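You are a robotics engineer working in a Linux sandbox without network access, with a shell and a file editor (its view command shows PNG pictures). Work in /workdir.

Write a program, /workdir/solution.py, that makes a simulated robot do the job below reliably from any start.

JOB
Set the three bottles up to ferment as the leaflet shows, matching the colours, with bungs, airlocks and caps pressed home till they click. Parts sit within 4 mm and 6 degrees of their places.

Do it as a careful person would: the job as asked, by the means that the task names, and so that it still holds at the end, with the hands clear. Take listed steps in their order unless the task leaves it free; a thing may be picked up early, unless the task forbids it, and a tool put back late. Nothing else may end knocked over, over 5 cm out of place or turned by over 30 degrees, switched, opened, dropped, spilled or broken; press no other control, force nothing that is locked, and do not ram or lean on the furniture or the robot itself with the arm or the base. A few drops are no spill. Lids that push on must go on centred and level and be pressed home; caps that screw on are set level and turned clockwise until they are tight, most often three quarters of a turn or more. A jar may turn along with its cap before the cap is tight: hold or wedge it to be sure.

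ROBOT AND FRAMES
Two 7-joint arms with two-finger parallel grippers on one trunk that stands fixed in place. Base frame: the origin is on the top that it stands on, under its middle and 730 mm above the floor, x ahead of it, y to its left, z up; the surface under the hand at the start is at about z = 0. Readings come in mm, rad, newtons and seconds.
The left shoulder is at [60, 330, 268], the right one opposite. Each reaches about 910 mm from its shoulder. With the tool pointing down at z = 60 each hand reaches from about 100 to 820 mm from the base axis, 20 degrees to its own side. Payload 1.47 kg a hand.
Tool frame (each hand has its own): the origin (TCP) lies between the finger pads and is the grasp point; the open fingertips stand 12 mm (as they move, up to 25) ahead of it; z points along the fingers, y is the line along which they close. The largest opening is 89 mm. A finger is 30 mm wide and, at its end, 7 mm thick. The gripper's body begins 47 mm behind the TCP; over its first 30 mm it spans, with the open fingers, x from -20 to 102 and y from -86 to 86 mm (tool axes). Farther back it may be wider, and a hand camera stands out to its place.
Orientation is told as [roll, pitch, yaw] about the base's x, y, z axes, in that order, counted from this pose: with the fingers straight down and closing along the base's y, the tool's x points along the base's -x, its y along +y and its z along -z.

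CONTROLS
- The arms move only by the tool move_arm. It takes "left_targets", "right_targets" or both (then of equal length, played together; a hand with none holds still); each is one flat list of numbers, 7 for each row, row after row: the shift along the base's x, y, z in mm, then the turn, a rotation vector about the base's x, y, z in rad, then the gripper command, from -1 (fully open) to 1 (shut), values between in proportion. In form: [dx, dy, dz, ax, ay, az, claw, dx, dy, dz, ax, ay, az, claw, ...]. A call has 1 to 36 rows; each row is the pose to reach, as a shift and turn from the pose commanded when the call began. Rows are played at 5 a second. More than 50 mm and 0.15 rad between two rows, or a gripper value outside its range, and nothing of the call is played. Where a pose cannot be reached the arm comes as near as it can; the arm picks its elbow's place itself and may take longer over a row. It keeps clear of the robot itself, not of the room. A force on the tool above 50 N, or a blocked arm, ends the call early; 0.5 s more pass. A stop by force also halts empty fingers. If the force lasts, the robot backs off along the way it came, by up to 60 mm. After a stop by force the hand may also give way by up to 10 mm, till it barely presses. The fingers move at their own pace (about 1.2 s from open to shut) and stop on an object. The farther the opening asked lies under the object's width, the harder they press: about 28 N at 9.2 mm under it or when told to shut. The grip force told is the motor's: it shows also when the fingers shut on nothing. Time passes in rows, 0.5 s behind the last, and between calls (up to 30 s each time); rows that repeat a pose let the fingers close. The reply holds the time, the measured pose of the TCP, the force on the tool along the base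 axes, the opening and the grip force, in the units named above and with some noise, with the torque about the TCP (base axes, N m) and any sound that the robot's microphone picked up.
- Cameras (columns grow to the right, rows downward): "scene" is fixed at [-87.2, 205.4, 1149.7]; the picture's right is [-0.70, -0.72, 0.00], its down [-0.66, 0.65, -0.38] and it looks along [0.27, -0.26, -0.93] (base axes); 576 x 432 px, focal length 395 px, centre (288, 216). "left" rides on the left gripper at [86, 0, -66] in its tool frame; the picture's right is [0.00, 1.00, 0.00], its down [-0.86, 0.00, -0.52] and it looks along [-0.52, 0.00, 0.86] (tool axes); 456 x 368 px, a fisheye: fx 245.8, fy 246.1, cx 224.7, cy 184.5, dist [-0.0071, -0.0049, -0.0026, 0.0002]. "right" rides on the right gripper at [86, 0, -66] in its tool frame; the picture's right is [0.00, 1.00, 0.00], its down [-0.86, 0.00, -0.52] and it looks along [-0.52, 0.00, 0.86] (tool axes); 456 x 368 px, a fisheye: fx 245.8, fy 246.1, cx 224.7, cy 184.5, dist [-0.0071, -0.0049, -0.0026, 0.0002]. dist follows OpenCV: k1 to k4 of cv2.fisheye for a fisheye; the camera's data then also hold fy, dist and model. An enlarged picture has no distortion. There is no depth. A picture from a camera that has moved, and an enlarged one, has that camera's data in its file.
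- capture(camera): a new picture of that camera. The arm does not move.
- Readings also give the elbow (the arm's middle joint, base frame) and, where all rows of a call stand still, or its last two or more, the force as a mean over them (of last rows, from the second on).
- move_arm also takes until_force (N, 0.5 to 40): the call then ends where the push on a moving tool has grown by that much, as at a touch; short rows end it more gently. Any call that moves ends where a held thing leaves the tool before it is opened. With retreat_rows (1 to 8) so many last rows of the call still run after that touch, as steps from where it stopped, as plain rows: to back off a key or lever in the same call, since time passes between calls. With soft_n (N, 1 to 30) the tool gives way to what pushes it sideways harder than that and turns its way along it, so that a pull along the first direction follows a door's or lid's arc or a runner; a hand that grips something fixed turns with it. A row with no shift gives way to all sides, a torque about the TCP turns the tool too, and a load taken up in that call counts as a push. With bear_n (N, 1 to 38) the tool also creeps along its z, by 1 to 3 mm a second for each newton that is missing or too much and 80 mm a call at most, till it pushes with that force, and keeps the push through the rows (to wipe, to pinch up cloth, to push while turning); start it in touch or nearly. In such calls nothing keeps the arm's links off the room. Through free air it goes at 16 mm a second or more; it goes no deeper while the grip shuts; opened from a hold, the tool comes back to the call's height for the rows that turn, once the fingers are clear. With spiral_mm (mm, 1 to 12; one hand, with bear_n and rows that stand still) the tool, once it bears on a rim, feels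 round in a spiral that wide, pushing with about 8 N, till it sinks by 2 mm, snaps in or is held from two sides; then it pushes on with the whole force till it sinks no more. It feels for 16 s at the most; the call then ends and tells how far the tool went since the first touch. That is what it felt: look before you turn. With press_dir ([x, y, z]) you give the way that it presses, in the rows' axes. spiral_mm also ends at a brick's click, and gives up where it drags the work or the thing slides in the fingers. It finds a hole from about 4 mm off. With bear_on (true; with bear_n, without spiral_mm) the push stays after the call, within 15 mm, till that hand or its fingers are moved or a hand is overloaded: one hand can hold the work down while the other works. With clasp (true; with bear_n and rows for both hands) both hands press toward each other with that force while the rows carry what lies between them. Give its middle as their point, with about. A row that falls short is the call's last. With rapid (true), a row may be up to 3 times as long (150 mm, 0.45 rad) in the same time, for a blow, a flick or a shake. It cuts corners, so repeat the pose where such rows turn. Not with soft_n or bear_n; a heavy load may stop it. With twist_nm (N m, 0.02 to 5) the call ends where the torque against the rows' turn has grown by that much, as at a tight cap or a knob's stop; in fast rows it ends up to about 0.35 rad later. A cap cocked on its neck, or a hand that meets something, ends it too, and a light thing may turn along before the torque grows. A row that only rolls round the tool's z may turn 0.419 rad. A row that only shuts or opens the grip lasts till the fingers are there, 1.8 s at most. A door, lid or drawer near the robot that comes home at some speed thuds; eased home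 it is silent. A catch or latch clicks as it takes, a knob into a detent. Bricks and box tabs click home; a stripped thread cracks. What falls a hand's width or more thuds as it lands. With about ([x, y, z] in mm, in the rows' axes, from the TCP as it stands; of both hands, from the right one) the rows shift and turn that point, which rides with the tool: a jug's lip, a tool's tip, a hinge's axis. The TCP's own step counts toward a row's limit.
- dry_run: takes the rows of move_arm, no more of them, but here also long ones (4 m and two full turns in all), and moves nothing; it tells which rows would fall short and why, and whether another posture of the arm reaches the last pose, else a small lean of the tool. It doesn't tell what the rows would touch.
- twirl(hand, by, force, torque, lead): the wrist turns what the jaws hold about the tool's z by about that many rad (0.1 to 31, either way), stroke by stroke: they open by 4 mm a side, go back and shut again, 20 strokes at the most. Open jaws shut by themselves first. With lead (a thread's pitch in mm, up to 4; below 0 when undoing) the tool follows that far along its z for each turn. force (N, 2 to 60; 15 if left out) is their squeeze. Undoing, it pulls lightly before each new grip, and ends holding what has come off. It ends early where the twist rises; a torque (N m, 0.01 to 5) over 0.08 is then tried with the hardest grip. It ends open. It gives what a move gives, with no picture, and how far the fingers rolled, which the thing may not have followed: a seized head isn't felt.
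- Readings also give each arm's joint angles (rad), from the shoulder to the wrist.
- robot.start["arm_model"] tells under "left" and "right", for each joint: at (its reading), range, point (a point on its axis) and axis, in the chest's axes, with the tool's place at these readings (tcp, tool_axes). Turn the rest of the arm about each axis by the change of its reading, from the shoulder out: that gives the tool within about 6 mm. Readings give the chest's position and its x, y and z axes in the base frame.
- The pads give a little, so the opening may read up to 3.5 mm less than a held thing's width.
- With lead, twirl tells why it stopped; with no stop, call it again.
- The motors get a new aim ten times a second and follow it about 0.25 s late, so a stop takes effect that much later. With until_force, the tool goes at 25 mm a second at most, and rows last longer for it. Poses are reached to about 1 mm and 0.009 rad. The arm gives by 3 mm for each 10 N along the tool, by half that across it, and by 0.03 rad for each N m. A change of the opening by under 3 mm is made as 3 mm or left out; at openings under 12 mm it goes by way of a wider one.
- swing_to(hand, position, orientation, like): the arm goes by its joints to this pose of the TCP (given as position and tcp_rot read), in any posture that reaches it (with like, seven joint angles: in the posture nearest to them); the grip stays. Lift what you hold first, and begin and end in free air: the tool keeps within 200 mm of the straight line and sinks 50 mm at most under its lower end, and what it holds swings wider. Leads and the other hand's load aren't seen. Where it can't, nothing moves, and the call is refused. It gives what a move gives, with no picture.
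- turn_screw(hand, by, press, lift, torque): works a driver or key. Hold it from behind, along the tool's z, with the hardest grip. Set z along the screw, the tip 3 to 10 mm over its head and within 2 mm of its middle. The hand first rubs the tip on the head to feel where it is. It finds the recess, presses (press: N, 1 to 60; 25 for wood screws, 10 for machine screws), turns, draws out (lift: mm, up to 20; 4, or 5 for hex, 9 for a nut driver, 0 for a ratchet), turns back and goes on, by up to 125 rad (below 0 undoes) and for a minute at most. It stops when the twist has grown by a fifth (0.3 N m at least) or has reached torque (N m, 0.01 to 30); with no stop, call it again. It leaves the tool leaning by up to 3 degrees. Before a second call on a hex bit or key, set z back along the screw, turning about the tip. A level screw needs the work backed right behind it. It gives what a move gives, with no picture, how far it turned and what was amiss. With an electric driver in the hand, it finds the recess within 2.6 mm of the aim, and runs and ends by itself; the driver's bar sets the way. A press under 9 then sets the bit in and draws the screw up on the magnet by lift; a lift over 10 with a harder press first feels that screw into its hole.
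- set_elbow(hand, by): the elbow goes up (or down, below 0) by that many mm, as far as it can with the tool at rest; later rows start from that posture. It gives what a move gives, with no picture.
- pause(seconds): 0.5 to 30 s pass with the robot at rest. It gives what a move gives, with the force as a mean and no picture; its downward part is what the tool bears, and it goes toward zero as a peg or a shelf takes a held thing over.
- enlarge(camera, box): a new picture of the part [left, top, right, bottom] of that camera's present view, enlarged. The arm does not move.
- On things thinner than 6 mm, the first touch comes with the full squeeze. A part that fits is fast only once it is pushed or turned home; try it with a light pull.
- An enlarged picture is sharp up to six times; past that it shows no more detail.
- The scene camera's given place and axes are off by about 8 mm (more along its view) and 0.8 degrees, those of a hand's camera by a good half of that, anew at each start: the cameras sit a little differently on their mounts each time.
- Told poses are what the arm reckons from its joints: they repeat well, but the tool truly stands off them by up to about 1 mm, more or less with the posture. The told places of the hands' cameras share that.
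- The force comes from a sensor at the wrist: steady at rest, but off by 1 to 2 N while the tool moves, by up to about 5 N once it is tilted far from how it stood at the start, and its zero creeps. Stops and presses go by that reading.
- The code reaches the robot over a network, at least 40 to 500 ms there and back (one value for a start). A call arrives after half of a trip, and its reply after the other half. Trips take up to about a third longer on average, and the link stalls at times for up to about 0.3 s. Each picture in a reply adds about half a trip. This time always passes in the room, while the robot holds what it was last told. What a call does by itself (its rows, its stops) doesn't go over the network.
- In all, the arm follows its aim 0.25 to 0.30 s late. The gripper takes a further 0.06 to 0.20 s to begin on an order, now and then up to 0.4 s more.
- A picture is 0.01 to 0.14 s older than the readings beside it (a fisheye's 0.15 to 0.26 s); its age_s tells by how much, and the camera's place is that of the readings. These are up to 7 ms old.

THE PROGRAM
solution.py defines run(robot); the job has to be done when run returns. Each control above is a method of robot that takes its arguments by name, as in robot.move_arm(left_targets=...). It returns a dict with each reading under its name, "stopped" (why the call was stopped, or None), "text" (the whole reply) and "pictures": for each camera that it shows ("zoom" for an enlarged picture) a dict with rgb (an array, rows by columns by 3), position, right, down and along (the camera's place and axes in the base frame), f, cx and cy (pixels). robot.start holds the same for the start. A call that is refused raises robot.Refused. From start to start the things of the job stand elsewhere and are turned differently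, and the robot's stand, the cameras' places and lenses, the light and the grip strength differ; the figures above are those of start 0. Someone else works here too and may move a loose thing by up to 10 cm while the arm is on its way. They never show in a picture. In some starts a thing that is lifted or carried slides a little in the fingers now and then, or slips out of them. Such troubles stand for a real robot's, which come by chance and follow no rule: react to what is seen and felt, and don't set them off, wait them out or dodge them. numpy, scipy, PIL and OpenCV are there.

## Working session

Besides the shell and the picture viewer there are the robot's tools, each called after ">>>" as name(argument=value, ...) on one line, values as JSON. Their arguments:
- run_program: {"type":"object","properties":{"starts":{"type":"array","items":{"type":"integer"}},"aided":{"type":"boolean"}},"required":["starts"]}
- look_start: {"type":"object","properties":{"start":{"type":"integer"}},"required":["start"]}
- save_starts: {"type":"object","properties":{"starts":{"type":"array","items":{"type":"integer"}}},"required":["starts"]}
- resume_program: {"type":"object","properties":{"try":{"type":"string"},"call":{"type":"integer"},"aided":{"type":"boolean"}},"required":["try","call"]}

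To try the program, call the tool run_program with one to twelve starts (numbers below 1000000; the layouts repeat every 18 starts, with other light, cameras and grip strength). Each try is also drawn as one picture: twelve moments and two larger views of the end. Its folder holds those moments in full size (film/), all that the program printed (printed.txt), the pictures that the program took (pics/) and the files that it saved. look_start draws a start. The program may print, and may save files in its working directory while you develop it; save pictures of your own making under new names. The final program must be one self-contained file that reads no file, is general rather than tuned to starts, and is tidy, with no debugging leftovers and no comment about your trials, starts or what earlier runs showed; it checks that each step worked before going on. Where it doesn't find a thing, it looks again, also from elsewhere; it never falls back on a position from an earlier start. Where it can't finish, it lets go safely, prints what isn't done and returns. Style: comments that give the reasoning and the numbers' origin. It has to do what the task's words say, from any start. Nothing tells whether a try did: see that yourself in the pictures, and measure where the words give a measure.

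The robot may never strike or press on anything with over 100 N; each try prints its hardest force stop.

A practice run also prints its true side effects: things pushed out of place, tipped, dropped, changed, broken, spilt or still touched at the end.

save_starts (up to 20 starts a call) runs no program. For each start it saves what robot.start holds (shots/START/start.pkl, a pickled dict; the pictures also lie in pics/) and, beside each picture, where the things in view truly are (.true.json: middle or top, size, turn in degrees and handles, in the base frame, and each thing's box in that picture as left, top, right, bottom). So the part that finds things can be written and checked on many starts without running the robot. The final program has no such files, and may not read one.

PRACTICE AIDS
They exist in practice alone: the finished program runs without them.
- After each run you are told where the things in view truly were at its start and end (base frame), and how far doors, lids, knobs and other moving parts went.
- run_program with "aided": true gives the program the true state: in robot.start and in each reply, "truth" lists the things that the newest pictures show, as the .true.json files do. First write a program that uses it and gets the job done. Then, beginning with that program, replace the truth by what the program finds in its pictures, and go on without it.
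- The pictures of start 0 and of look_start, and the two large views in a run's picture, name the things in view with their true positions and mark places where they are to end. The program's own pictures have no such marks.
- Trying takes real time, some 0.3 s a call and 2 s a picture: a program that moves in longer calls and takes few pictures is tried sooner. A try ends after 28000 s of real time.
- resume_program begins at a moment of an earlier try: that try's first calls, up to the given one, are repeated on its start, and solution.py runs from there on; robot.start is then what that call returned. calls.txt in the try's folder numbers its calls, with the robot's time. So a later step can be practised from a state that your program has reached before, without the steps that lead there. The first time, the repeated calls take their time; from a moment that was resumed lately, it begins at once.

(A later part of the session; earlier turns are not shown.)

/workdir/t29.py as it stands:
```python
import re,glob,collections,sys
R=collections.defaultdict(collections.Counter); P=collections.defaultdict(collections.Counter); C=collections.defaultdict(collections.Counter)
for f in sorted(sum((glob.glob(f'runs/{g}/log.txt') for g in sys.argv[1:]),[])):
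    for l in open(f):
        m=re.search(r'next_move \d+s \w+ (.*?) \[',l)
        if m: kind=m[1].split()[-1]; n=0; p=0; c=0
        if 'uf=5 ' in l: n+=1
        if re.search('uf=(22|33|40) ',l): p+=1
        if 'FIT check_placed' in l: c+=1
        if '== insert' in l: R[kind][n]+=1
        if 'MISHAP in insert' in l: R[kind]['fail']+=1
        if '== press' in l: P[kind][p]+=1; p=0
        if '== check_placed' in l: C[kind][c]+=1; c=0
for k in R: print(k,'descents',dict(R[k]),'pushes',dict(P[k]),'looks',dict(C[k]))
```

```bash
cd /workdir; python3 t29.py '026*' | cut -c1-200; for r in runs/026*; do echo $r; grep -h "MISHAP\|REFUSED\|WINDING\|fetch .*False\|END" $r/log.txt | cut -c1-150; done; grep -B22 "fetch .*False" runs/026_start330/log.txt | cut -c1-210 | grep -v " swing" | tail -22
```

```text
bottle descents {1: 15} pushes {} looks {1: 15}
bung descents {1: 15} pushes {1: 7, 2: 8} looks {1: 15}
airlock descents {1: 12, 2: 2, 3: 1} pushes {2: 6, 1: 9} looks {1: 15}
float descents {1: 15} pushes {} looks {1: 15}
cap descents {1: 11, 3: 1, 4: 2, 2: 1} pushes {1: 13, 2: 2} looks {1: 15}
thermometer descents {1: 5} pushes {} looks {3: 1, 1: 4}
runs/026_start325
[323] MISHAP in fetch stopped in row 6 (right hand): the held thing left the tool
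[601] END real 935 MB 678
runs/026_start327
[219] WINDING 1s 2
[544] END real 867 MB 717
runs/026_start329
[569] END real 1041 MB 655
runs/026_start330
[231] WINDING 0s 3
[338] == fetch 14s False
[575] END real 1147 MB 676
runs/026_start333
[259] WINDING 0s 3
[385] == fetch 13s False
[547] WINDING 0s 4
[619] END real 1166 MB 674
[326] R move [ -0.   0. -38.] rot 0.0 uf=None t=629.9 at [391.8 101.4 269.7] w=14.1 g=0.0 F=[-1.0, -0.3, 0.2]  
[327] R move [  0.   0. -38.] rot 0.0 uf=22 t=633.3 at [392.4 102.2 265.9] w=14.1 g=0.4 F=[-1.3, -1.2, 2.4] STOP stopped in row 12 (right hand): the force on the tool changed by as much as was asked; the comman
[328] R move [-1.2 -1.3  3.1] rot 0.4 uf=None t=634.5 at [390.6  99.8 267.8] w=14.1 g=0.0 F=[-0.9, -0.3, 0.2]  
[329] R move [  0.   0. -38.] rot 0.0 uf=33 t=640.2 at [393.6 102.5 264. ] w=3.5 g=0.1 F=[-0.8, -0.2, 0.4] STOP stopped in row 24 (right hand): the force on the tool changed by as much as was asked; the command
[330] R move [ 0.  0. 43.] rot 0.0 uf=None t=642.0 at [393.1 101.6 307.5] w=13.6 g=0.0 F=[-0.9, -0.5, -0.1]  
[330] == press 17s None
[330] == next_move 6s right airlock [ 465.2 -165.6   17.3] -> 2 [391.5  -4.  201.5] cost 14.9 head/tilt [array([174.,  29.]), array([-30., -60.])] contact 50 hc 0.5
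[331] R move [0. 0. 0.] rot 0.0 uf=None t=649.4 at [393.1 101.6 307.3] w=40.3 g=0.1 F=[-1.0, -0.3, -0.1]  
[334] R move [0. 0. 0.] rot 0.0 uf=None t=657.4 at [ 485.3 -166.8  126.6] w=40.3 g=0.1 F=[-1.0, -0.1, 0.1]  
[335]   FIT review airlock sup 0.91 d=[-0.8  0.  -0.1] dang=0.0 o=[ 426.1 -161.5   15.9] tilt=90.0 | vs airlock [ 0.4  0.4 -0.1] tilt 90
[335]   FIT review airlock sup 0.95 d=[-0.4  0.1 -3.2] dang=5.3 o=[ 426.6 -161.7   16.8] tilt=93.9 | vs airlock [ 0.8  0.5 -1.8] tilt 90
[336] R move [ -0.4   0.1 -56.6] rot 1.4 uf=None t=659.8 at [ 484.8 -166.9   70.6] w=40.3 g=0.0 F=[-1.3, -0.3, 0.1]  
[337]   FIT fetch airlock sup 0.97 d=[0.1 0.2 0.1] dang=0.5 o=[ 426.1 -161.7   16.1] tilt=90.0 | vs airlock [0.4 0.7 0.1] tilt 90
[337]   FIT fetch airlock sup 0.97 d=[0.  0.2 0.5] dang=0.7 o=[ 426.1 -161.6   16.7] tilt=90.4 | vs airlock [0.4 0.7 0.4] tilt 90
[337]   FIT fetch airlock sup 0.97 d=[ 0.  -0.   0.1] dang=0.0 o=[ 426.1 -161.7   16.1] tilt=90.0 | vs airlock [0.4 0.7 0.1] tilt 90
[337]   FIT fetch airlock sup 0.97 d=[-0.   0.   0.3] dang=0.4 o=[ 426.1 -161.6   16.7] tilt=90.4 | vs airlock [0.4 0.7 0.4] tilt 90
[337]   FIT fetch airlock sup 0.94 d=[-0.  0. -0.] dang=0.0 o=[ 426.1 -161.7   16. ] tilt=90.0 | vs airlock [ 0.4  0.7 -0. ] tilt 90
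[337]   FIT fetch airlock sup 0.95 d=[ 0.1 -0.  -0.2] dang=1.2 o=[ 426.2 -161.7   16.7] tilt=91.2 | vs airlock [ 0.5  0.6 -0.1] tilt 90
[338] R move [ 0.   0.  56.6] rot 0.0 uf=None t=662.7 at [ 484.4 -167.6  126.7] w=40.3 g=0.0 F=[-0.8, -0.5, 0.0]  
[338] == fetch 14s False
```

View /workdir/runs/026_start333/film.png

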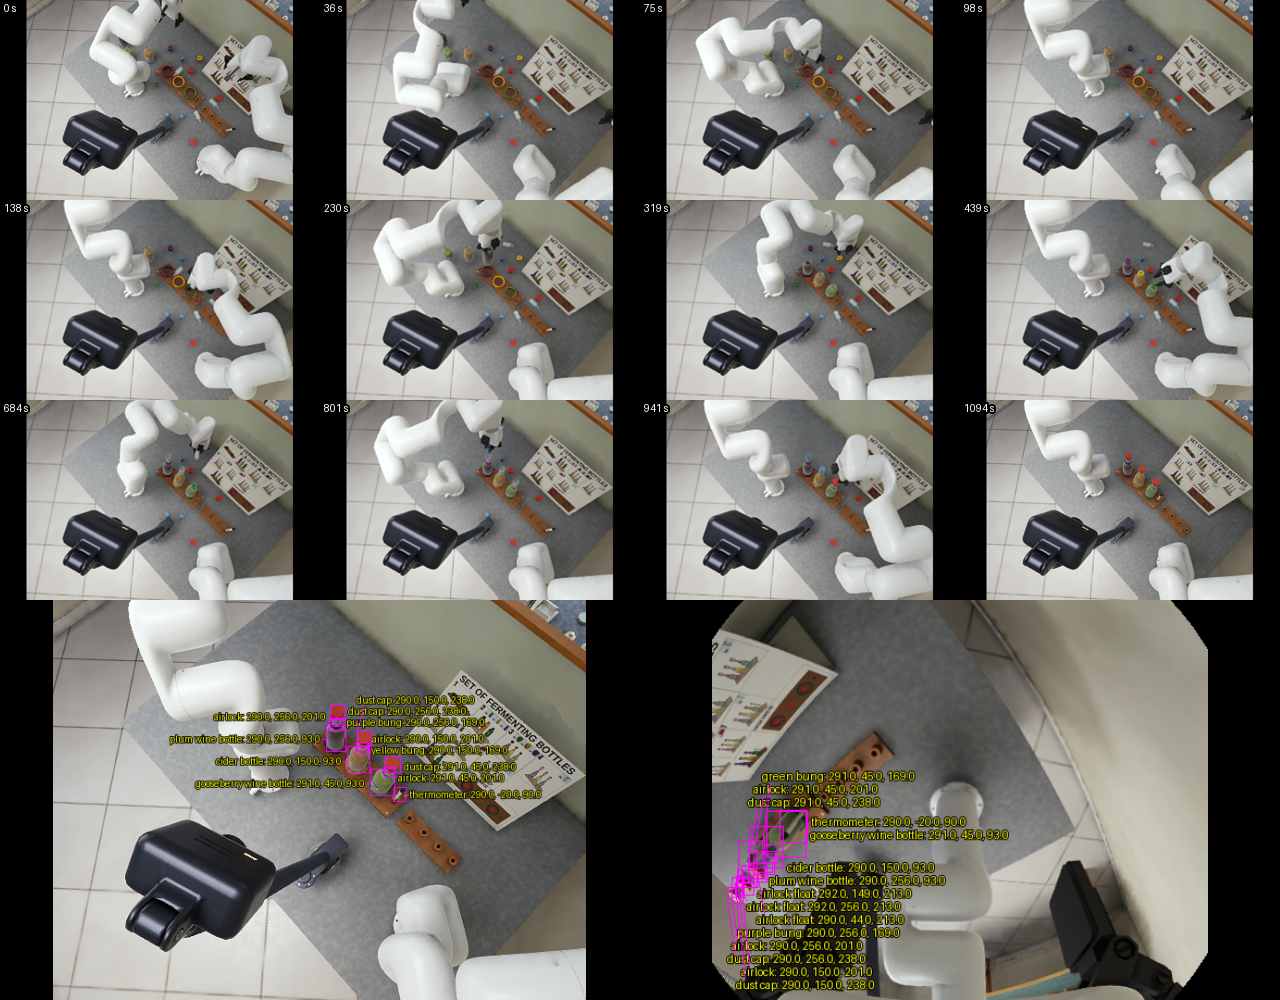

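```bash
cd /workdir; python3 - <<'E'
import re,glob,collections
for f in sorted(glob.glob('runs/02[3-6]*/log.txt')):
    out=[]
    for l in open(f):
        m=re.search(r'next_move \d+s \w+ (.*?) \[',l)
        if m: kind=m[1].split()[-1]
        m=re.search(r'uf=(22|33|40) .* at \[(.*?)\] w=([\d.]+) g=([\d.]+)',l)
        if m and (abs(float(m[3])-14)>1.5 or m[1]=='40'): out.append(f"{kind}:{m[1]}:w{m[3]}:z{m[2].split()[-1]}:{'H' if 'HEARD' in l else '-'}")
    print(f[5:17],*out)
E
grep -h "uf=33" runs/026_start330/log.txt | cut -c150-400 | head -3
```

```text
023_start300 airlock:33:w9.7:z264.6:H
024_start301
024_start306 airlock:33:w7.9:z265.8:H
024_start309 airlock:33:w4.0:z263.9:H
024_start312
024_start314
025_start313 airlock:33:w10.9:z265.9:- airlock:40:w7.5:z264.4:H
025_start319 bung:22:w11.5:z210.8:- airlock:33:w12.0:z265.1:H
025_start320
025_start322
025_start323 airlock:33:w9.6:z264.9:H
026_start325
026_start327 bung:33:w5.9:z209.4:H
026_start329
026_start330 airlock:33:w3.5:z264.:H
026_start333 airlock:33:w4.0:z265.2:H airlock:33:w8.8:z265.5:H
orce on the tool changed by as much as was asked; the commanded pose now l HEARD snap
orce on the tool changed by as much as was asked; the commanded pose now l HEARD snap
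force on the tool changed by as much as was asked; the commanded pose now  HEARD snap
```

>>> run_program(starts=[334,335,339,344,346], aided=true)

```text
start 334: the program ran to its end; ended at 1019 s after 624 calls; force stops 0; side effects: none; picture: runs/027_start334/film.png
truly, at the start (base frame, mm): plum wine bottle middle [484.0, 314.0, 75.0], turned 108.0 degrees; airlock float middle [476.0, -23.0, 24.0], turned 20.0 degrees; cider bottle middle [289.0, 403.0, 75.0], turned 167.0 degrees; airlock float middle [266.0, 206.0, 24.0], turned -145.0 degrees; gooseberry wine bottle middle [616.0, 310.0, 75.0], turned -109.0 degrees; airlock float middle [227.0, 295.0, 24.0], turned -18.0 degrees; thermometer middle [319.0, -222.0, 84.0], turned -91.0 degrees; purple bung middle [220.0, 508.0, 15.0], turned -129.0 degrees; airlock middle [237.0, 129.0, 16.0], turned 37.0 degrees; dust cap middle [177.0, -248.0, 8.0], turned -118.0 degrees; yellow bung middle [173.0, 248.0, 15.0], turned 67.0 degrees; airlock middle [300.0, 58.0, 16.0], turned 145.0 degrees; dust cap middle [491.0, 136.0, 8.0], turned -26.0 degrees; green bung middle [344.0, 531.0, 15.0], turned -135.0 degrees; airlock middle [325.0, -277.0, 16.0], turned -137.0 degrees; dust cap middle [206.0, 8.0, 8.0], turned 7.0 degrees
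truly, at the end (base frame, mm): plum wine bottle middle [391.0, 305.0, 93.0], turned 108.0 degrees; airlock float middle [390.0, 305.0, 213.0], turned 48.0 degrees; cider bottle middle [390.0, 200.0, 93.0], turned 170.0 degrees; airlock float middle [391.0, 95.0, 213.0], turned 104.0 degrees; gooseberry wine bottle middle [390.0, 95.0, 93.0], turned -108.0 degrees; airlock float middle [389.0, 200.0, 213.0], turned -68.0 degrees; thermometer middle [389.0, 30.0, 90.0], turned 149.0 degrees; purple bung middle [391.0, 305.0, 169.0], turned -114.0 degrees; airlock middle [390.0, 95.0, 201.0], turned -13.0 degrees; dust cap middle [390.0, 200.0, 238.0], turned -133.0 degrees; yellow bung middle [390.0, 200.0, 169.0], turned 67.0 degrees; airlock middle [390.0, 200.0, 201.0], turned -162.0 degrees; dust cap middle [391.0, 305.0, 238.0], turned 19.0 degrees; green bung middle [390.0, 95.0, 169.0], turned -165.0 degrees; airlock middle [391.0, 305.0, 201.0], turned -71.0 degrees; dust cap middle [390.0, 95.0, 238.0], turned -68.0 degrees
taking the plum bottle to the purple ring
taking the gooseberry bottle to the green ring
taking the cider bottle to the yellow ring
taking the green bung to the green ring
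taking the purple bung to the purple ring
taking the yellow bung to the yellow ring
taking the airlock to the purple ring
taking the airlock aside
taking the airlock to the green ring
taking the airlock aside
taking the airlock to the yellow ring
taking the float to the purple ring
taking the float to the green ring
taking the float to the yellow ring
taking the cap to the green ring
taking the cap to the purple ring
taking the cap to the yellow ring
taking the thermometer to the socket
done

start 335: the program ran to its end; ended at 875 s after 565 calls; force stops 0; side effects: none; picture: runs/027_start335/film.png
truly, at the start (base frame, mm): plum wine bottle middle [403.0, 338.0, 75.0], turned 167.0 degrees; airlock float middle [243.0, -1.0, 24.0], turned -93.0 degrees; cider bottle middle [180.0, 391.0, 75.0], turned -97.0 degrees; airlock float middle [593.0, 35.0, 24.0], turned -72.0 degrees; gooseberry wine bottle middle [65.0, 218.0, 75.0], turned -121.0 degrees; airlock float middle [313.0, -171.0, 24.0], turned 56.0 degrees; thermometer middle [500.0, -319.0, 84.0], turned -81.0 degrees; purple bung middle [296.0, 251.0, 15.0], turned 105.0 degrees; airlock middle [333.0, -411.0, 16.0], turned -126.0 degrees; dust cap middle [580.0, 108.0, 8.0], turned 72.0 degrees; yellow bung middle [191.0, 137.0, 15.0], turned -16.0 degrees; airlock middle [170.0, -81.0, 16.0], turned -81.0 degrees; dust cap middle [127.0, -40.0, 8.0], turned -8.0 degrees; green bung middle [305.0, 160.0, 15.0], turned -171.0 degrees; airlock middle [422.0, -217.0, 16.0], turned 77.0 degrees; dust cap middle [270.0, -234.0, 8.0], turned 167.0 degrees
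truly, at the end (base frame, mm): plum wine bottle middle [391.0, 205.0, 93.0], turned 167.0 degrees; airlock float middle [391.0, -7.0, 213.0], turned -30.0 degrees; cider bottle middle [391.0, 101.0, 93.0], turned -112.0 degrees; airlock float middle [392.0, 99.0, 213.0], turned -162.0 degrees; gooseberry wine bottle middle [390.0, -6.0, 93.0], turned -151.0 degrees; airlock float middle [392.0, 205.0, 213.0], turned 73.0 degrees; thermometer middle [390.0, -70.0, 90.0], turned -81.0 degrees; purple bung middle [391.0, 205.0, 169.0], turned 90.0 degrees; airlock middle [391.0, 101.0, 201.0], turned -132.0 degrees; dust cap middle [391.0, 205.0, 238.0], turned 87.0 degrees; yellow bung middle [391.0, 101.0, 169.0], turned -16.0 degrees; airlock middle [390.0, -6.0, 201.0], turned -41.0 degrees; dust cap middle [390.0, -6.0, 238.0], turned 38.0 degrees; green bung middle [390.0, -6.0, 169.0], turned 22.0 degrees; airlock middle [391.0, 205.0, 201.0], turned 62.0 degrees; dust cap middle [391.0, 101.0, 238.0], turned 167.0 degrees
taking the plum bottle to the purple ring
taking the cider bottle to the yellow ring
taking the gooseberry bottle to the green ring
taking the yellow bung to the yellow ring
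taking the green bung to the green ring
taking the purple bung to the purple ring
taking the airlock to the yellow ring
taking the airlock to the purple ring
taking the airlock aside
taking the airlock to the green ring
taking the float to the purple ring
taking the float to the green ring
taking the float to the yellow ring
taking the cap to the yellow ring
taking the cap to the purple ring
taking the cap to the green ring
taking the thermometer to the socket
done

start 339: the program ran to its end; ended at 801 s after 563 calls; force stops 0; side effects: none; picture: runs/027_start339/film.png
truly, at the start (base frame, mm): plum wine bottle middle [254.0, 399.0, 75.0], turned 58.0 degrees; airlock float middle [54.0, -77.0, 24.0], turned -68.0 degrees; cider bottle middle [191.0, 67.0, 75.0], turned 141.0 degrees; airlock float middle [252.0, -229.0, 24.0], turned 179.0 degrees; gooseberry wine bottle middle [484.0, 65.0, 75.0], turned -98.0 degrees; airlock float middle [162.0, -78.0, 24.0], turned -49.0 degrees; thermometer middle [327.0, -417.0, 84.0], turned -95.0 degrees; purple bung middle [426.0, -60.0, 15.0], turned 106.0 degrees; airlock middle [242.0, -160.0, 16.0], turned -133.0 degrees; dust cap middle [463.0, -267.0, 8.0], turned 155.0 degrees; yellow bung middle [393.0, 367.0, 15.0], turned 159.0 degrees; airlock middle [393.0, 32.0, 34.0], turned 143.0 degrees; dust cap middle [226.0, -77.0, 8.0], turned 177.0 degrees; green bung middle [552.0, 164.0, 15.0], turned -175.0 degrees; airlock middle [355.0, -457.0, 16.0], turned -126.0 degrees; dust cap middle [243.0, -324.0, 8.0], turned 99.0 degrees
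truly, at the end (base frame, mm): plum wine bottle middle [339.0, 155.0, 93.0], turned 14.0 degrees; airlock float middle [340.0, 153.0, 213.0], turned -23.0 degrees; cider bottle middle [339.0, 50.0, 93.0], turned 171.0 degrees; airlock float middle [338.0, -52.0, 213.0], turned 167.0 degrees; gooseberry wine bottle middle [339.0, -54.0, 93.0], turned -113.0 degrees; airlock float middle [340.0, 49.0, 213.0], turned -49.0 degrees; thermometer middle [340.0, -120.0, 90.0], turned -125.0 degrees; purple bung middle [339.0, 155.0, 169.0], turned 76.0 degrees; airlock middle [339.0, -54.0, 201.0], turned -176.0 degrees; dust cap middle [339.0, -54.0, 238.0], turned 95.0 degrees; yellow bung middle [339.0, 50.0, 169.0], turned 114.0 degrees; airlock middle [339.0, 50.0, 201.0], turned -169.0 degrees; dust cap middle [339.0, 155.0, 238.0], turned -138.0 degrees; green bung middle [339.0, -54.0, 169.0], turned 155.0 degrees; airlock middle [339.0, 155.0, 201.0], turned -164.0 degrees; dust cap middle [339.0, 50.0, 238.0], turned 99.0 degrees
taking the airlock aside
taking the gooseberry bottle to the green ring
taking the cider bottle to the yellow ring
taking the plum bottle to the purple ring
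taking the green bung to the green ring
taking the yellow bung to the yellow ring
taking the purple bung to the purple ring
taking the airlock to the yellow ring
taking the airlock to the purple ring
taking the airlock to the green ring
taking the float to the yellow ring
taking the float to the green ring
taking the float to the purple ring
taking the cap to the purple ring
taking the cap to the green ring
taking the cap to the yellow ring
taking the thermometer to the socket
done

start 344: the program ran to its end; ended at 1061 s after 710 calls; force stops 1, the hardest at 50 N; side effects: none; picture: runs/027_start344/film.png
truly, at the start (base frame, mm): plum wine bottle middle [431.0, 366.0, 75.0], turned -141.0 degrees; airlock float middle [486.0, -19.0, 24.0], turned -95.0 degrees; cider bottle middle [189.0, 364.0, 75.0], turned 104.0 degrees; airlock float middle [583.0, -36.0, 24.0], turned -97.0 degrees; gooseberry wine bottle middle [344.0, 233.0, 75.0], turned -101.0 degrees; airlock float middle [282.0, -113.0, 24.0], turned -69.0 degrees; thermometer middle [457.0, -439.0, 84.0], turned -80.0 degrees; purple bung middle [280.0, 92.0, 15.0], turned -180.0 degrees; airlock middle [315.0, -301.0, 16.0], turned 2.0 degrees; dust cap middle [246.0, -175.0, 8.0], turned 35.0 degrees; yellow bung middle [478.0, 72.0, 15.0], turned 102.0 degrees; airlock middle [336.0, 9.0, 34.0], turned -24.0 degrees; dust cap middle [214.0, -417.0, 8.0], turned -80.0 degrees; green bung middle [221.0, 218.0, 15.0], turned 176.0 degrees; airlock middle [481.0, -80.0, 16.0], turned 148.0 degrees; dust cap middle [298.0, -435.0, 8.0], turned -121.0 degrees
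truly, at the end (base frame, mm): plum wine bottle middle [390.0, 105.0, 93.0], turned -141.0 degrees; airlock float middle [391.0, -105.0, 213.0], turned -122.0 degrees; cider bottle middle [391.0, 0.0, 93.0], turned 105.0 degrees; airlock float middle [391.0, 104.0, 213.0], turned -169.0 degrees; gooseberry wine bottle middle [390.0, -105.0, 93.0], turned -131.0 degrees; airlock float middle [392.0, -1.0, 213.0], turned 65.0 degrees; thermometer middle [390.0, -170.0, 90.0], turned 116.0 degrees; purple bung middle [390.0, 105.0, 169.0], turned 45.0 degrees; airlock middle [390.0, 105.0, 201.0], turned 87.0 degrees; dust cap middle [390.0, 105.0, 238.0], turned -85.0 degrees; yellow bung middle [391.0, 0.0, 169.0], turned 75.0 degrees; airlock middle [390.0, -105.0, 201.0], turned 57.0 degrees; dust cap middle [390.0, -105.0, 238.0], turned 38.0 degrees; green bung middle [390.0, -105.0, 169.0], turned 177.0 degrees; airlock middle [391.0, 0.0, 201.0], turned 176.0 degrees; dust cap middle [391.0, 0.0, 238.0], turned -47.0 degrees
taking the airlock aside
taking the plum bottle to the purple ring
taking the gooseberry bottle to the green ring
taking the cider bottle to the yellow ring
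taking the purple bung to the purple ring
taking the yellow bung to the yellow ring
taking the green bung to the green ring
taking the airlock to the purple ring
taking the airlock to the green ring
taking the airlock aside
taking the airlock to the yellow ring
the airlock does not go into its place
taking the airlock to the yellow ring
taking the float to the yellow ring
taking the float to the purple ring
taking the float to the green ring
taking the cap to the purple ring
taking the cap to the yellow ring
taking the cap to the green ring
taking the thermometer to the socket
done

start 346: the program ran to its end; ended at 983 s after 612 calls; force stops 0; side effects: none; picture: runs/027_start346/film.png
truly, at the start (base frame, mm): plum wine bottle middle [190.0, 403.0, 75.0], turned 1.0 degrees; airlock float middle [49.0, 101.0, 24.0], turned -137.0 degrees; cider bottle middle [464.0, 193.0, 75.0], turned 132.0 degrees; airlock float middle [161.0, 124.0, 24.0], turned 58.0 degrees; gooseberry wine bottle middle [406.0, 87.0, 75.0], turned 43.0 degrees; airlock float middle [177.0, -316.0, 24.0], turned 162.0 degrees; thermometer middle [320.0, -430.0, 84.0], turned -86.0 degrees; purple bung middle [114.0, 209.0, 15.0], turned -46.0 degrees; airlock middle [394.0, -27.0, 16.0], turned -12.0 degrees; dust cap middle [77.0, -216.0, 8.0], turned 125.0 degrees; yellow bung middle [107.0, 35.0, 15.0], turned 23.0 degrees; airlock middle [149.0, -236.0, 16.0], turned -38.0 degrees; dust cap middle [222.0, -456.0, 8.0], turned -68.0 degrees; green bung middle [183.0, 38.0, 15.0], turned -97.0 degrees; airlock middle [427.0, -397.0, 16.0], turned -176.0 degrees; dust cap middle [395.0, -295.0, 8.0], turned -169.0 degrees
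truly, at the end (base frame, mm): plum wine bottle middle [289.0, 105.0, 93.0], turned -149.0 degrees; airlock float middle [290.0, 0.0, 213.0], turned -169.0 degrees; cider bottle middle [290.0, 0.0, 93.0], turned 132.0 degrees; airlock float middle [289.0, 104.0, 213.0], turned 12.0 degrees; gooseberry wine bottle middle [290.0, -106.0, 93.0], turned 44.0 degrees; airlock float middle [290.0, -105.0, 213.0], turned 146.0 degrees; thermometer middle [289.0, -170.0, 90.0], turned -131.0 degrees; purple bung middle [289.0, 105.0, 169.0], turned 164.0 degrees; airlock middle [289.0, 105.0, 201.0], turned -57.0 degrees; dust cap middle [290.0, -106.0, 238.0], turned 35.0 degrees; yellow bung middle [290.0, 0.0, 169.0], turned 38.0 degrees; airlock middle [290.0, 0.0, 201.0], turned 30.0 degrees; dust cap middle [290.0, 0.0, 238.0], turned -38.0 degrees; green bung middle [290.0, -106.0, 169.0], turned -161.0 degrees; airlock middle [290.0, -106.0, 201.0], turned -112.0 degrees; dust cap middle [289.0, 105.0, 238.0], turned -34.0 degrees
taking the gooseberry bottle to the green ring
taking the cider bottle to the yellow ring
taking the plum bottle to the purple ring
taking the green bung to the green ring
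taking the yellow bung to the yellow ring
taking the purple bung to the purple ring
taking the airlock to the purple ring
taking the airlock to the green ring
taking the airlock aside
taking the airlock to the yellow ring
taking the airlock aside
taking the airlock to the green ring
taking the float to the purple ring
taking the float to the yellow ring
taking the float to the green ring
taking the cap to the purple ring
taking the cap to the yellow ring
taking the cap to the green ring
taking the thermometer to the socket
done
```

```bash
cd /workdir; python3 t29.py '027*' | cut -c1-200; for r in runs/027*; do echo $r; grep -h "MISHAP\|REFUSED\|fetch .*False" $r/log.txt | cut -c1-150; done; n=$(grep -n "MISHAP in insert" runs/027_start344/log.txt | cut -d: -f1); grep -n "next_move" runs/027_start344/log.txt | sed -n 10,12p | cut -c1-200
```

```text
bottle descents {1: 15} pushes {} looks {1: 12, 2: 3}
bung descents {1: 14, 2: 1} pushes {1: 8, 2: 7} looks {1: 15}
airlock descents {1: 14, 4: 1, 'fail': 1} pushes {2: 12, 1: 3} looks {1: 16}
float descents {1: 15} pushes {} looks {1: 14, 3: 1}
cap descents {1: 10, 2: 5} pushes {1: 14, 2: 1} looks {1: 15}
thermometer descents {1: 5} pushes {} looks {3: 1, 2: 1, 1: 3}
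runs/027_start334
runs/027_start335
runs/027_start339
[476] REFUSED swing_to swing_to was refused: it found no way there; nothing moved
runs/027_start344
[417] MISHAP in insert the airlock does not go into its place
runs/027_start346
[311] == fetch 29s False
434:[341] == next_move 23s left airlock [480.9 -81.   16. ] -> None [570.  80.  16.] cost 4.7 head/tilt [array([58., -0.]), array([-78.,   0.])] contact 32 hc 2.0
467:[360] == next_move 1s left airlock [569.9  80.1  16.6] -> 1 [390.4  -0.8 201.5] cost 7.4 head/tilt [array([-78.,  45.]), array([-165.,  -45.])] contact 60 hc 0.0
611:[480] == next_move 1s left airlock [570.   83.4  15.8] -> 1 [391.4   1.4 201.5] cost 10.9 head/tilt [array([103., -30.]), array([-15.,  60.])] contact 60 hc 0.0
```

```bash
cd /workdir; awk '/next_move/{c++} c==11' runs/027_start344/log.txt | grep -v "FIT fetch\|FIT review" | sed 's/stopped in row//; s/(right hand): the force on the tool changed by as much as was asked.*//; s/(left hand): the force on the tool changed by as much as was asked.*//' | cut -c1-175 | head -60
```

```text
[360] == next_move 1s left airlock [569.9  80.1  16.6] -> 1 [390.4  -0.8 201.5] cost 7.4 head/tilt [array([-78.,  45.]), array([-165.,  -45.])] contact 60 hc 0.0
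[361] L swing to [562.7 113.1 126.2] t=583.8 at [562.1 113.7 125.9] w=40.8 g=0.1 F=[0.1, 0.5, -0.6]  
[362] L move [0. 0. 0.] rot 0.0 uf=None t=584.7 at [562.1 113.3 125.9] w=40.8 g=0.1 F=[-0.1, 0.5, -0.5]  
[364] L move [  0.1   0.6 -56.4] rot 0.3 uf=None t=586.4 at [562.2 113.   69.8] w=40.8 g=0.0 F=[-0.1, 0.5, -0.8]  
[366] L move [ -0.4   0.1 -41.5] rot 0.0 uf=6 t=589.0 at [561.8 113.3  28.3] w=40.8 g=0.0 F=[-0.2, 0.5, -0.7]  
[367] L move [0. 0. 0.] rot 0.0 uf=None t=590.2 at [561.8 113.4  28.2] w=31.5 g=22.7 F=[0.0, 0.8, -0.4]  
[368] L move [ 0.   0.  97.9] rot 0.0 uf=None t=592.1 at [562.2 113.7 126.8] w=31.5 g=22.8 F=[0.1, 0.6, -0.9]  
[369]   FIT measure_load airlock sup 0.85 d=[-0.3 -0.2  0.3] dang=0.1 o=[577.7  43.2 114.9] tilt=90.1 | vs airlock [-0.8  0.8  0.8] tilt 90
[369]   FIT measure_load airlock sup 0.79 d=[-0.4 -0.2  0.4] dang=0.3 o=[577.7  43.2 115.1] tilt=90.2 | vs airlock [-0.8  0.7  1. ] tilt 90
[369] == fetch 10s True
[370] L swing to [378.3  -4.  327.1] t=594.6 at [378.4  -4.4 327.4] w=31.5 g=22.0 F=[0.2, 0.2, -0.1]  
[371] L swing to [378.4  -4.  327.1] t=596.4 at [378.2  -4.2 326.9] w=31.5 g=22.4 F=[-0.3, 0.3, -0.1]  
[372] L move [0. 0. 0.] rot 0.0 uf=None t=597.2 at [378.4  -4.1 326.8] w=31.5 g=22.3 F=[-0.1, 0.2, -0.2]  
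[373]   FIT measure_load airlock sup 0.52 d=[ 0.   0.2 -0. ] dang=0.1 o=[389.9  -0.5 254.6] tilt=0.2 | vs airlock [-0.   0.6  0.1] tilt 1
[373]   FIT measure_load airlock sup 0.56 d=[-2.   0.1  1.9] dang=2.8 o=[386.1  -1.3 256.6] tilt=2.9 | vs airlock [-2.1  0.4  2.1] tilt 1
[373]   FIT measure_seat yellow bung sup 0.91 d=[0.3 1.9 0.1] dang=0.0 o=[390.7   1.1 154.1] tilt=0.0 | vs yellow bung [-0.3  1.1  0.1] tilt 0
[374] L move [  0.8   1.7 -58.6] rot 0.0 uf=None t=599.1 at [378.9  -2.8 268.4] w=31.5 g=22.1 F=[-0.2, 0.0, 0.2]  
[375]   FIT measure_load airlock sup 0.69 d=[-0.1  0.3 -0.2] dang=0.1 o=[390.3   0.9 196. ] tilt=0.3 | vs airlock [-0.6  1.1  0.5] tilt 1
[375]   FIT measure_load airlock sup 0.87 d=[ 4.3  1.2 -1.3] dang=5.1 o=[391.4   1.  195.1] tilt=5.2 | vs airlock [ 3.7  2.1 -0.6] tilt 1
[375]   FIT measure_seat yellow bung sup 0.86 d=[-0.1 -0.   0.4] dang=0.0 o=[390.6   1.1 154.4] tilt=0.0 | vs yellow bung [-0.4  1.1  0.4] tilt 0
[376] L move [-7.1 -1.9 -8.6] rot 5.2 uf=None t=600.5 at [371.9  -4.7 260.2] w=31.5 g=22.0 F=[-0.2, 0.0, -0.1]  
[377] L move [  0.    0.  -29.4] rot 0.0 uf=5 t=602.8 at [372.6  -4.6 244.2] w=31.5 g=23.0 F=[0.6, -0.1, 0.9] STOP  8 
[378] L move [  0.    0.  -13.4] rot 0.0 uf=12 t=604.2 at [372.8  -5.  243.7] w=31.5 g=22.1 F=[0.4, 0.6, 0.5] STOP  4 
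[379] L move [-1.1  0.1 24.1] rot 0.0 uf=None t=605.7 at [370.4  -4.7 268. ] w=31.5 g=22.9 F=[-0.2, 0.1, -0.2]  
[380]   FIT measure_load airlock sup 0.81 d=[0.3 0.  0.3] dang=0.0 o=[389.4   1.3 196.4] tilt=0.1 | vs airlock [ 4.5  2.3 -0.1] tilt 5
[380]   FIT measure_load airlock sup 0.83 d=[1.1 0.3 0.4] dang=1.6 o=[389.2   1.1 196.6] tilt=1.6 | vs airlock [5.3 2.5 0. ] tilt 5
[380]   FIT measure_seat yellow bung sup 0.83 d=[0.4 0.  0.4] dang=0.0 o=[391.    1.1 154.4] tilt=0.0 | vs yellow bung [-0.   1.1  0.4] tilt 0
[381] L move [ 1.5 -0.1 -8.4] rot 0.0 uf=None t=606.9 at [372.1  -4.6 259.3] w=31.5 g=22.2 F=[-0.3, 0.0, 0.1]  
[382] L move [  0.    0.  -28.8] rot 0.0 uf=5 t=609.1 at [372.8  -4.8 243.6] w=31.5 g=22.2 F=[0.5, -0.2, 1.2] STOP  8 
[383] L move [  0.    0.  -13.1] rot 0.0 uf=12 t=610.6 at [372.8  -5.  243.1] w=31.5 g=21.9 F=[0.5, 0.4, 0.8] STOP  5 
[384] L move [-1.   0.1 24.4] rot 0.0 uf=None t=612.1 at [370.8  -4.3 267.8] w=31.5 g=22.3 F=[-0.2, 0.1, -0.2]  
[385]   FIT measure_load airlock sup 0.83 d=[ 0.2  0.1 -0. ] dang=0.1 o=[390.    1.7 196.2] tilt=0.2 | vs airlock [ 4.1  1.8 -0.3] tilt 5
[385]   FIT measure_load airlock sup 0.84 d=[ 0.6  0.1 -0.1] dang=1.8 o=[389.3   1.5 196.2] tilt=1.8 | vs airlock [ 4.4  1.8 -0.3] tilt 5
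[385]   FIT measure_seat yellow bung sup 0.87 d=[ 0.2 -0.   0.4] dang=0.0 o=[391.2   1.1 154.4] tilt=0.0 | vs yellow bung [0.2 1.1 0.4] tilt 0
[386] L move [ 3.6  0.1 -8.2] rot 0.0 uf=None t=613.4 at [374.8  -4.1 259.4] w=31.5 g=22.3 F=[-0.2, 0.1, -0.2]  
[387] L move [  0.    0.  -28.8] rot 0.0 uf=5 t=614.9 at [374.8  -4.5 253.9] w=31.5 g=22.6 F=[-0.6, 0.0, 0.1] STOP  5 
[388] L move [-2.8 -0.4 13.7] rot 0.0 uf=None t=616.2 at [371.7  -4.6 267.7] w=31.5 g=21.5 F=[-0.1, 0.0, -0.2]  
[389]   FIT measure_load airlock sup 0.84 d=[0.2 0.  0. ] dang=0.1 o=[391.    1.3 196.1] tilt=0.3 | vs airlock [ 4.2  1.5 -0.4] tilt 5
[389]   FIT measure_load airlock sup 0.84 d=[ 0.5  0.1 -0. ] dang=1.4 o=[390.4   1.1 196.1] tilt=1.6 | vs airlock [ 4.4  1.5 -0.4] tilt 5
[389]   FIT measure_seat yellow bung sup 0.87 d=[ 0.  -0.   0.3] dang=0.0 o=[391.2   1.1 154.3] tilt=0.0 | vs yellow bung [0.2 1.1 0.3] tilt 0
[390] L move [-2.2 -0.9 -8.1] rot 0.0 uf=None t=617.4 at [369.6  -5.8 258.7] w=31.5 g=22.3 F=[-0.1, 0.2, 0.0]  
[391] L move [  0.    0.  -28.2] rot 0.0 uf=5 t=618.9 at [370.   -6.  254.8] w=31.5 g=22.3 F=[0.0, 0.0, 0.6] STOP  4 
[392] L move [ 1.7  1.2 12.7] rot 0.0 uf=None t=620.2 at [371.5  -3.9 267.3] w=31.5 g=27.4 F=[-0.2, 0.1, -0.2]  
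[393]   FIT measure_load airlock sup 0.81 d=[ 0.  -0.3 -0. ] dang=0.1 o=[391.    1.6 195.8] tilt=0.3 | vs airlock [ 5.1  1.8 -0.7] tilt 5
[393]   FIT measure_load airlock sup 0.82 d=[ 0.1 -0.2 -0.1] dang=1.3 o=[390.2   1.5 195.7] tilt=1.5 | vs airlock [ 5.1  1.9 -0.8] tilt 5
[393]   FIT measure_seat yellow bung sup 0.85 d=[-0.1 -0.1  0.4] dang=0.0 o=[391.1   1.  154.4] tilt=0.0 | vs yellow bung [0.1 1.  0.4] tilt 0
[394] L move [ 0.8 -3.1 -7.8] rot 0.0 uf=None t=621.4 at [372.3  -7.4 259.5] w=31.5 g=28.0 F=[-0.1, 0.1, 0.0]  
[395] L move [  0.   0. -29.] rot 0.0 uf=5 t=622.9 at [372.5  -7.7 254.3] w=31.5 g=26.8 F=[-0.7, 0.9, 0.7] STOP  4 
[396] L move [-0.8  3.  13.2] rot 0.0 uf=None t=624.1 at [371.3  -4.1 267.2] w=31.5 g=28.2 F=[-0.3, 0.1, -0.3]  
[397]   FIT measure_load airlock sup 0.83 d=[ 0.   0.4 -0.1] dang=0.1 o=[390.8   1.8 195.5] tilt=0.4 | vs airlock [4.9 2.  0. ] tilt 5
[397]   FIT measure_load airlock sup 0.83 d=[ 0.2  0.4 -0.2] dang=1.0 o=[390.3   1.6 195.5] tilt=1.3 | vs airlock [ 5.1  2.  -0. ] tilt 5
[397]   FIT measure_seat yellow bung sup 0.87 d=[0.  0.1 0.3] dang=0.0 o=[391.1   1.1 154.3] tilt=0.0 | vs yellow bung [0.1 1.1 0.3] tilt 0
[398] L move [-0.3  1.8 -7.5] rot 0.0 uf=None t=625.4 at [370.6  -2.5 259.7] w=31.5 g=27.9 F=[-0.3, 0.1, 0.0]  
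[399] L move [  0.   0. -29.] rot 0.0 uf=5 t=627.7 at [372.   -2.9 243.9] w=31.5 g=27.5 F=[0.1, -0.8, 1.1] STOP  8 
[400] L move [  0.    0.  -13.2] rot 0.0 uf=12 t=629.3 at [371.8  -4.  243.4] w=31.5 g=27.8 F=[0.7, -0.3, 1.2] STOP  5 
[401] L move [-0.4 -1.2 24.2] rot 0.8 uf=None t=630.8 at [370.5  -4.  267.4] w=31.5 g=27.9 F=[-0.4, 0.0, -0.2]  
[402]   FIT measure_load airlock sup 0.83 d=[ 0.2 -0.   0.1] dang=0.1 o=[389.9   2.6 195.8] tilt=0.4 | vs airlock [ 4.2  2.4 -0.7] tilt 5
[402]   FIT measure_load airlock sup 0.83 d=[0.4 0.  0. ] dang=1.0 o=[389.5   2.4 195.8] tilt=1.3 | vs airlock [ 4.4  2.5 -0.7] tilt 5
[402]   FIT measure_seat yellow bung sup 0.86 d=[0.1 0.2 0.3] dang=0.0 o=[391.2   1.3 154.3] tilt=0.0 | vs yellow bung [0.2 1.3 0.3] tilt 0
[403] L move [ 6.2  0.1 -7.8] rot 0.0 uf=None t=632.0 at [377.   -3.6 258.8] w=31.5 g=28.0 F=[-0.4, 0.2, -0.2]  
```

```bash
cd /workdir; awk '/next_move/{c++} c==11' runs/027_start344/log.txt | grep -v "FIT fetch\|FIT review" | sed 's/stopped in row//; s/(right hand): the force on the tool changed by as much as was asked.*//; s/(left hand): the force on the tool changed by as much as was asked.*//' | cut -c1-175 | sed -n '61,92p' | grep -v "FIT measure_seat"; cat mont.py | head -20; R=runs/027_start344/ov; python3 mont.py v.png 4 456 $R/369_e_load_airlock.jpg $R/373_e_load_airlock.jpg $R/375_e_load_airlock.jpg $R/375_e_load_airlock_b.jpg
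```

```text
[404] L move [  0.    0.  -28.2] rot 0.0 uf=5 t=633.5 at [376.9  -3.9 255. ] w=31.5 g=26.9 F=[-0.6, 0.1, 0.5] STOP  4 
[405] L move [-4.9 -1.3 12.6] rot 0.0 uf=None t=634.8 at [371.9  -5.3 267.4] w=31.5 g=27.2 F=[-0.2, 0.3, -0.3]  
[406]   FIT measure_load airlock sup 0.83 d=[ 0.   0.2 -0.1] dang=0.1 o=[391.3   1.3 195.8] tilt=0.4 | vs airlock [ 4.6  2.3 -0.7] tilt 5
[406]   FIT measure_load airlock sup 0.83 d=[ 0.1  0.2 -0.1] dang=0.7 o=[391.    1.2 195.7] tilt=1.0 | vs airlock [ 4.7  2.3 -0.8] tilt 5
[407] L move [-4.8 -1.1 -7.8] rot 0.0 uf=None t=636.0 at [367.5  -6.3 259.4] w=31.5 g=28.0 F=[-0.1, 0.0, -0.1]  
[408] L move [  0.    0.  -28.8] rot 0.0 uf=5 t=637.4 at [367.3  -6.8 255.6] w=31.5 g=27.2 F=[-0.5, 0.1, 0.3] STOP  4 
[409] L move [ 4.8  1.7 12.1] rot 0.0 uf=None t=638.7 at [372.5  -3.8 267.6] w=31.5 g=27.7 F=[-0.3, 0.1, -0.2]  
[410]   FIT measure_load airlock sup 0.82 d=[-0.1 -0.3  0.2] dang=0.0 o=[391.8   2.6 196.2] tilt=0.4 | vs airlock [ 5.1  1.6 -0.3] tilt 5
[410]   FIT measure_load airlock sup 0.82 d=[-0.2 -0.3  0.2] dang=0.5 o=[391.4   2.5 196.1] tilt=0.9 | vs airlock [ 5.   1.5 -0.4] tilt 5
[411] L move [ 6.7  0.9 -8.2] rot 0.0 uf=None t=639.9 at [378.5  -3.1 258.9] w=31.5 g=27.5 F=[-0.3, 0.1, 0.1]  
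[412] L move [0.4 0.1 0.3] rot 0.0 uf=None t=641.0 at [379.4  -3.6 260. ] w=31.5 g=27.0 F=[-0.3, 0.1, -0.1]  
[413] L move [  0.    0.  -29.6] rot 0.0 uf=5 t=642.4 at [379.2  -4.2 255.2] w=31.5 g=27.4 F=[-0.7, -0.1, 0.5] STOP  4 
[414] L move [-7.1 -0.7 12.3] rot 0.0 uf=None t=643.7 at [372.   -4.2 267.4] w=31.5 g=28.1 F=[-0.2, 0.1, -0.3]  
[415]   FIT measure_load airlock sup 0.83 d=[-0.1  0.2  0.1] dang=0.0 o=[391.3   2.3 196. ] tilt=0.5 | vs airlock [ 4.6  2.3 -0.5] tilt 5
[415]   FIT measure_load airlock sup 0.82 d=[-0.1  0.2  0. ] dang=0.6 o=[390.9   2.2 196. ] tilt=1.0 | vs airlock [ 4.6  2.3 -0.5] tilt 5
[416] L move [-7.2 -2.8 -8. ] rot 0.0 uf=None t=644.9 at [364.9  -7.2 260.1] w=31.5 g=27.6 F=[-0.1, 0.1, -0.1]  
[417] L move [  0.    0.  -29.7] rot 0.0 uf=5 t=646.4 at [364.9  -7.5 255.5] w=31.5 g=27.2 F=[-0.2, 0.1, 0.0] STOP  4 
[417] MISHAP in insert the airlock does not go into its place
[418] L move [ 0.   0.  71.6] rot 0.0 uf=None t=648.0 at [365.1  -7.1 327.4] w=31.5 g=27.6 F=[0.0, 0.1, -0.2]  
[419] L swing to [364.9  -7.1 327.2] t=650.0 at [365.3  -7.3 327.2] w=31.5 g=27.6 F=[0.2, 0.6, -0.3]  
[420] L swing to [562.7 113.1 126.2] t=652.2 at [562.6 113.3 125.7] w=31.2 g=26.5 F=[0.1, 0.4, -1.6]  
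[421] L move [  1.2  -0.3 -53.9] rot 5.7 uf=4 t=655.0 at [564.2 112.7  72.9] w=31.2 g=26.7 F=[0.3, 0.7, -0.8]  
[422] L move [ -0.4   0.3 -40.2] rot 0.0 uf=4 t=657.8 at [563.1 112.5  32.7] w=31.2 g=26.1 F=[0.0, 0.6, -0.3]  
[423] L move [0. 0. 0.] rot 0.0 uf=None t=659.0 at [562.9 112.9  32.2] w=41.1 g=0.0 F=[0.0, 0.5, -0.8]  
[424] L move [ 0.   0.  94.1] rot 0.0 uf=None t=660.9 at [563.  113.4 126.4] w=41.1 g=0.1 F=[0.0, 0.6, -0.7]  
[424] == set_down 7s None
[425] L move [0. 0. 0.] rot 0.0 uf=None t=662.3 at [563.  113.3 126.2] w=88.8 g=0.0 F=[0.1, 0.5, -0.7]  
[426] R move [0. 0. 0.] rot 0.0 uf=None t=664.2 at [ 264.5 -473.6  480. ] w=88.5 g=0.1 F=[0.7, 0.4, 0.1]  
[426] == recover 13s None
import sys, cv2, numpy as np, glob, os
def mont(files,out,cols=3,size=456):
    ims=[]
    for f in files:
        im=cv2.imread(f) if isinstance(f,str) else f
        s=size/max(im.shape[:2]); im=cv2.resize(im,None,fx=s,fy=s,interpolation=cv2.INTER_AREA if s<1 else cv2.INTER_CUBIC)
        c=np.zeros((size,size,3),np.uint8); c[:im.shape[0],:im.shape[1]]=im[:size,:size]
        if isinstance(f,str): cv2.putText(c,os.path.basename(f)[:-4],(3,14),0,0.5,(0,255,255),1)
        ims.append(c)
    while len(ims)%cols: ims.append(np.zeros_like(ims[0]))
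    cv2.imwrite(out,np.vstack([np.hstack(ims[i:i+cols]) for i in range(0,len(ims),cols)]))
if __name__=='__main__':
    mont(sys.argv[4:],sys.argv[1],int(sys.argv[2]),int(sys.argv[3]))
```

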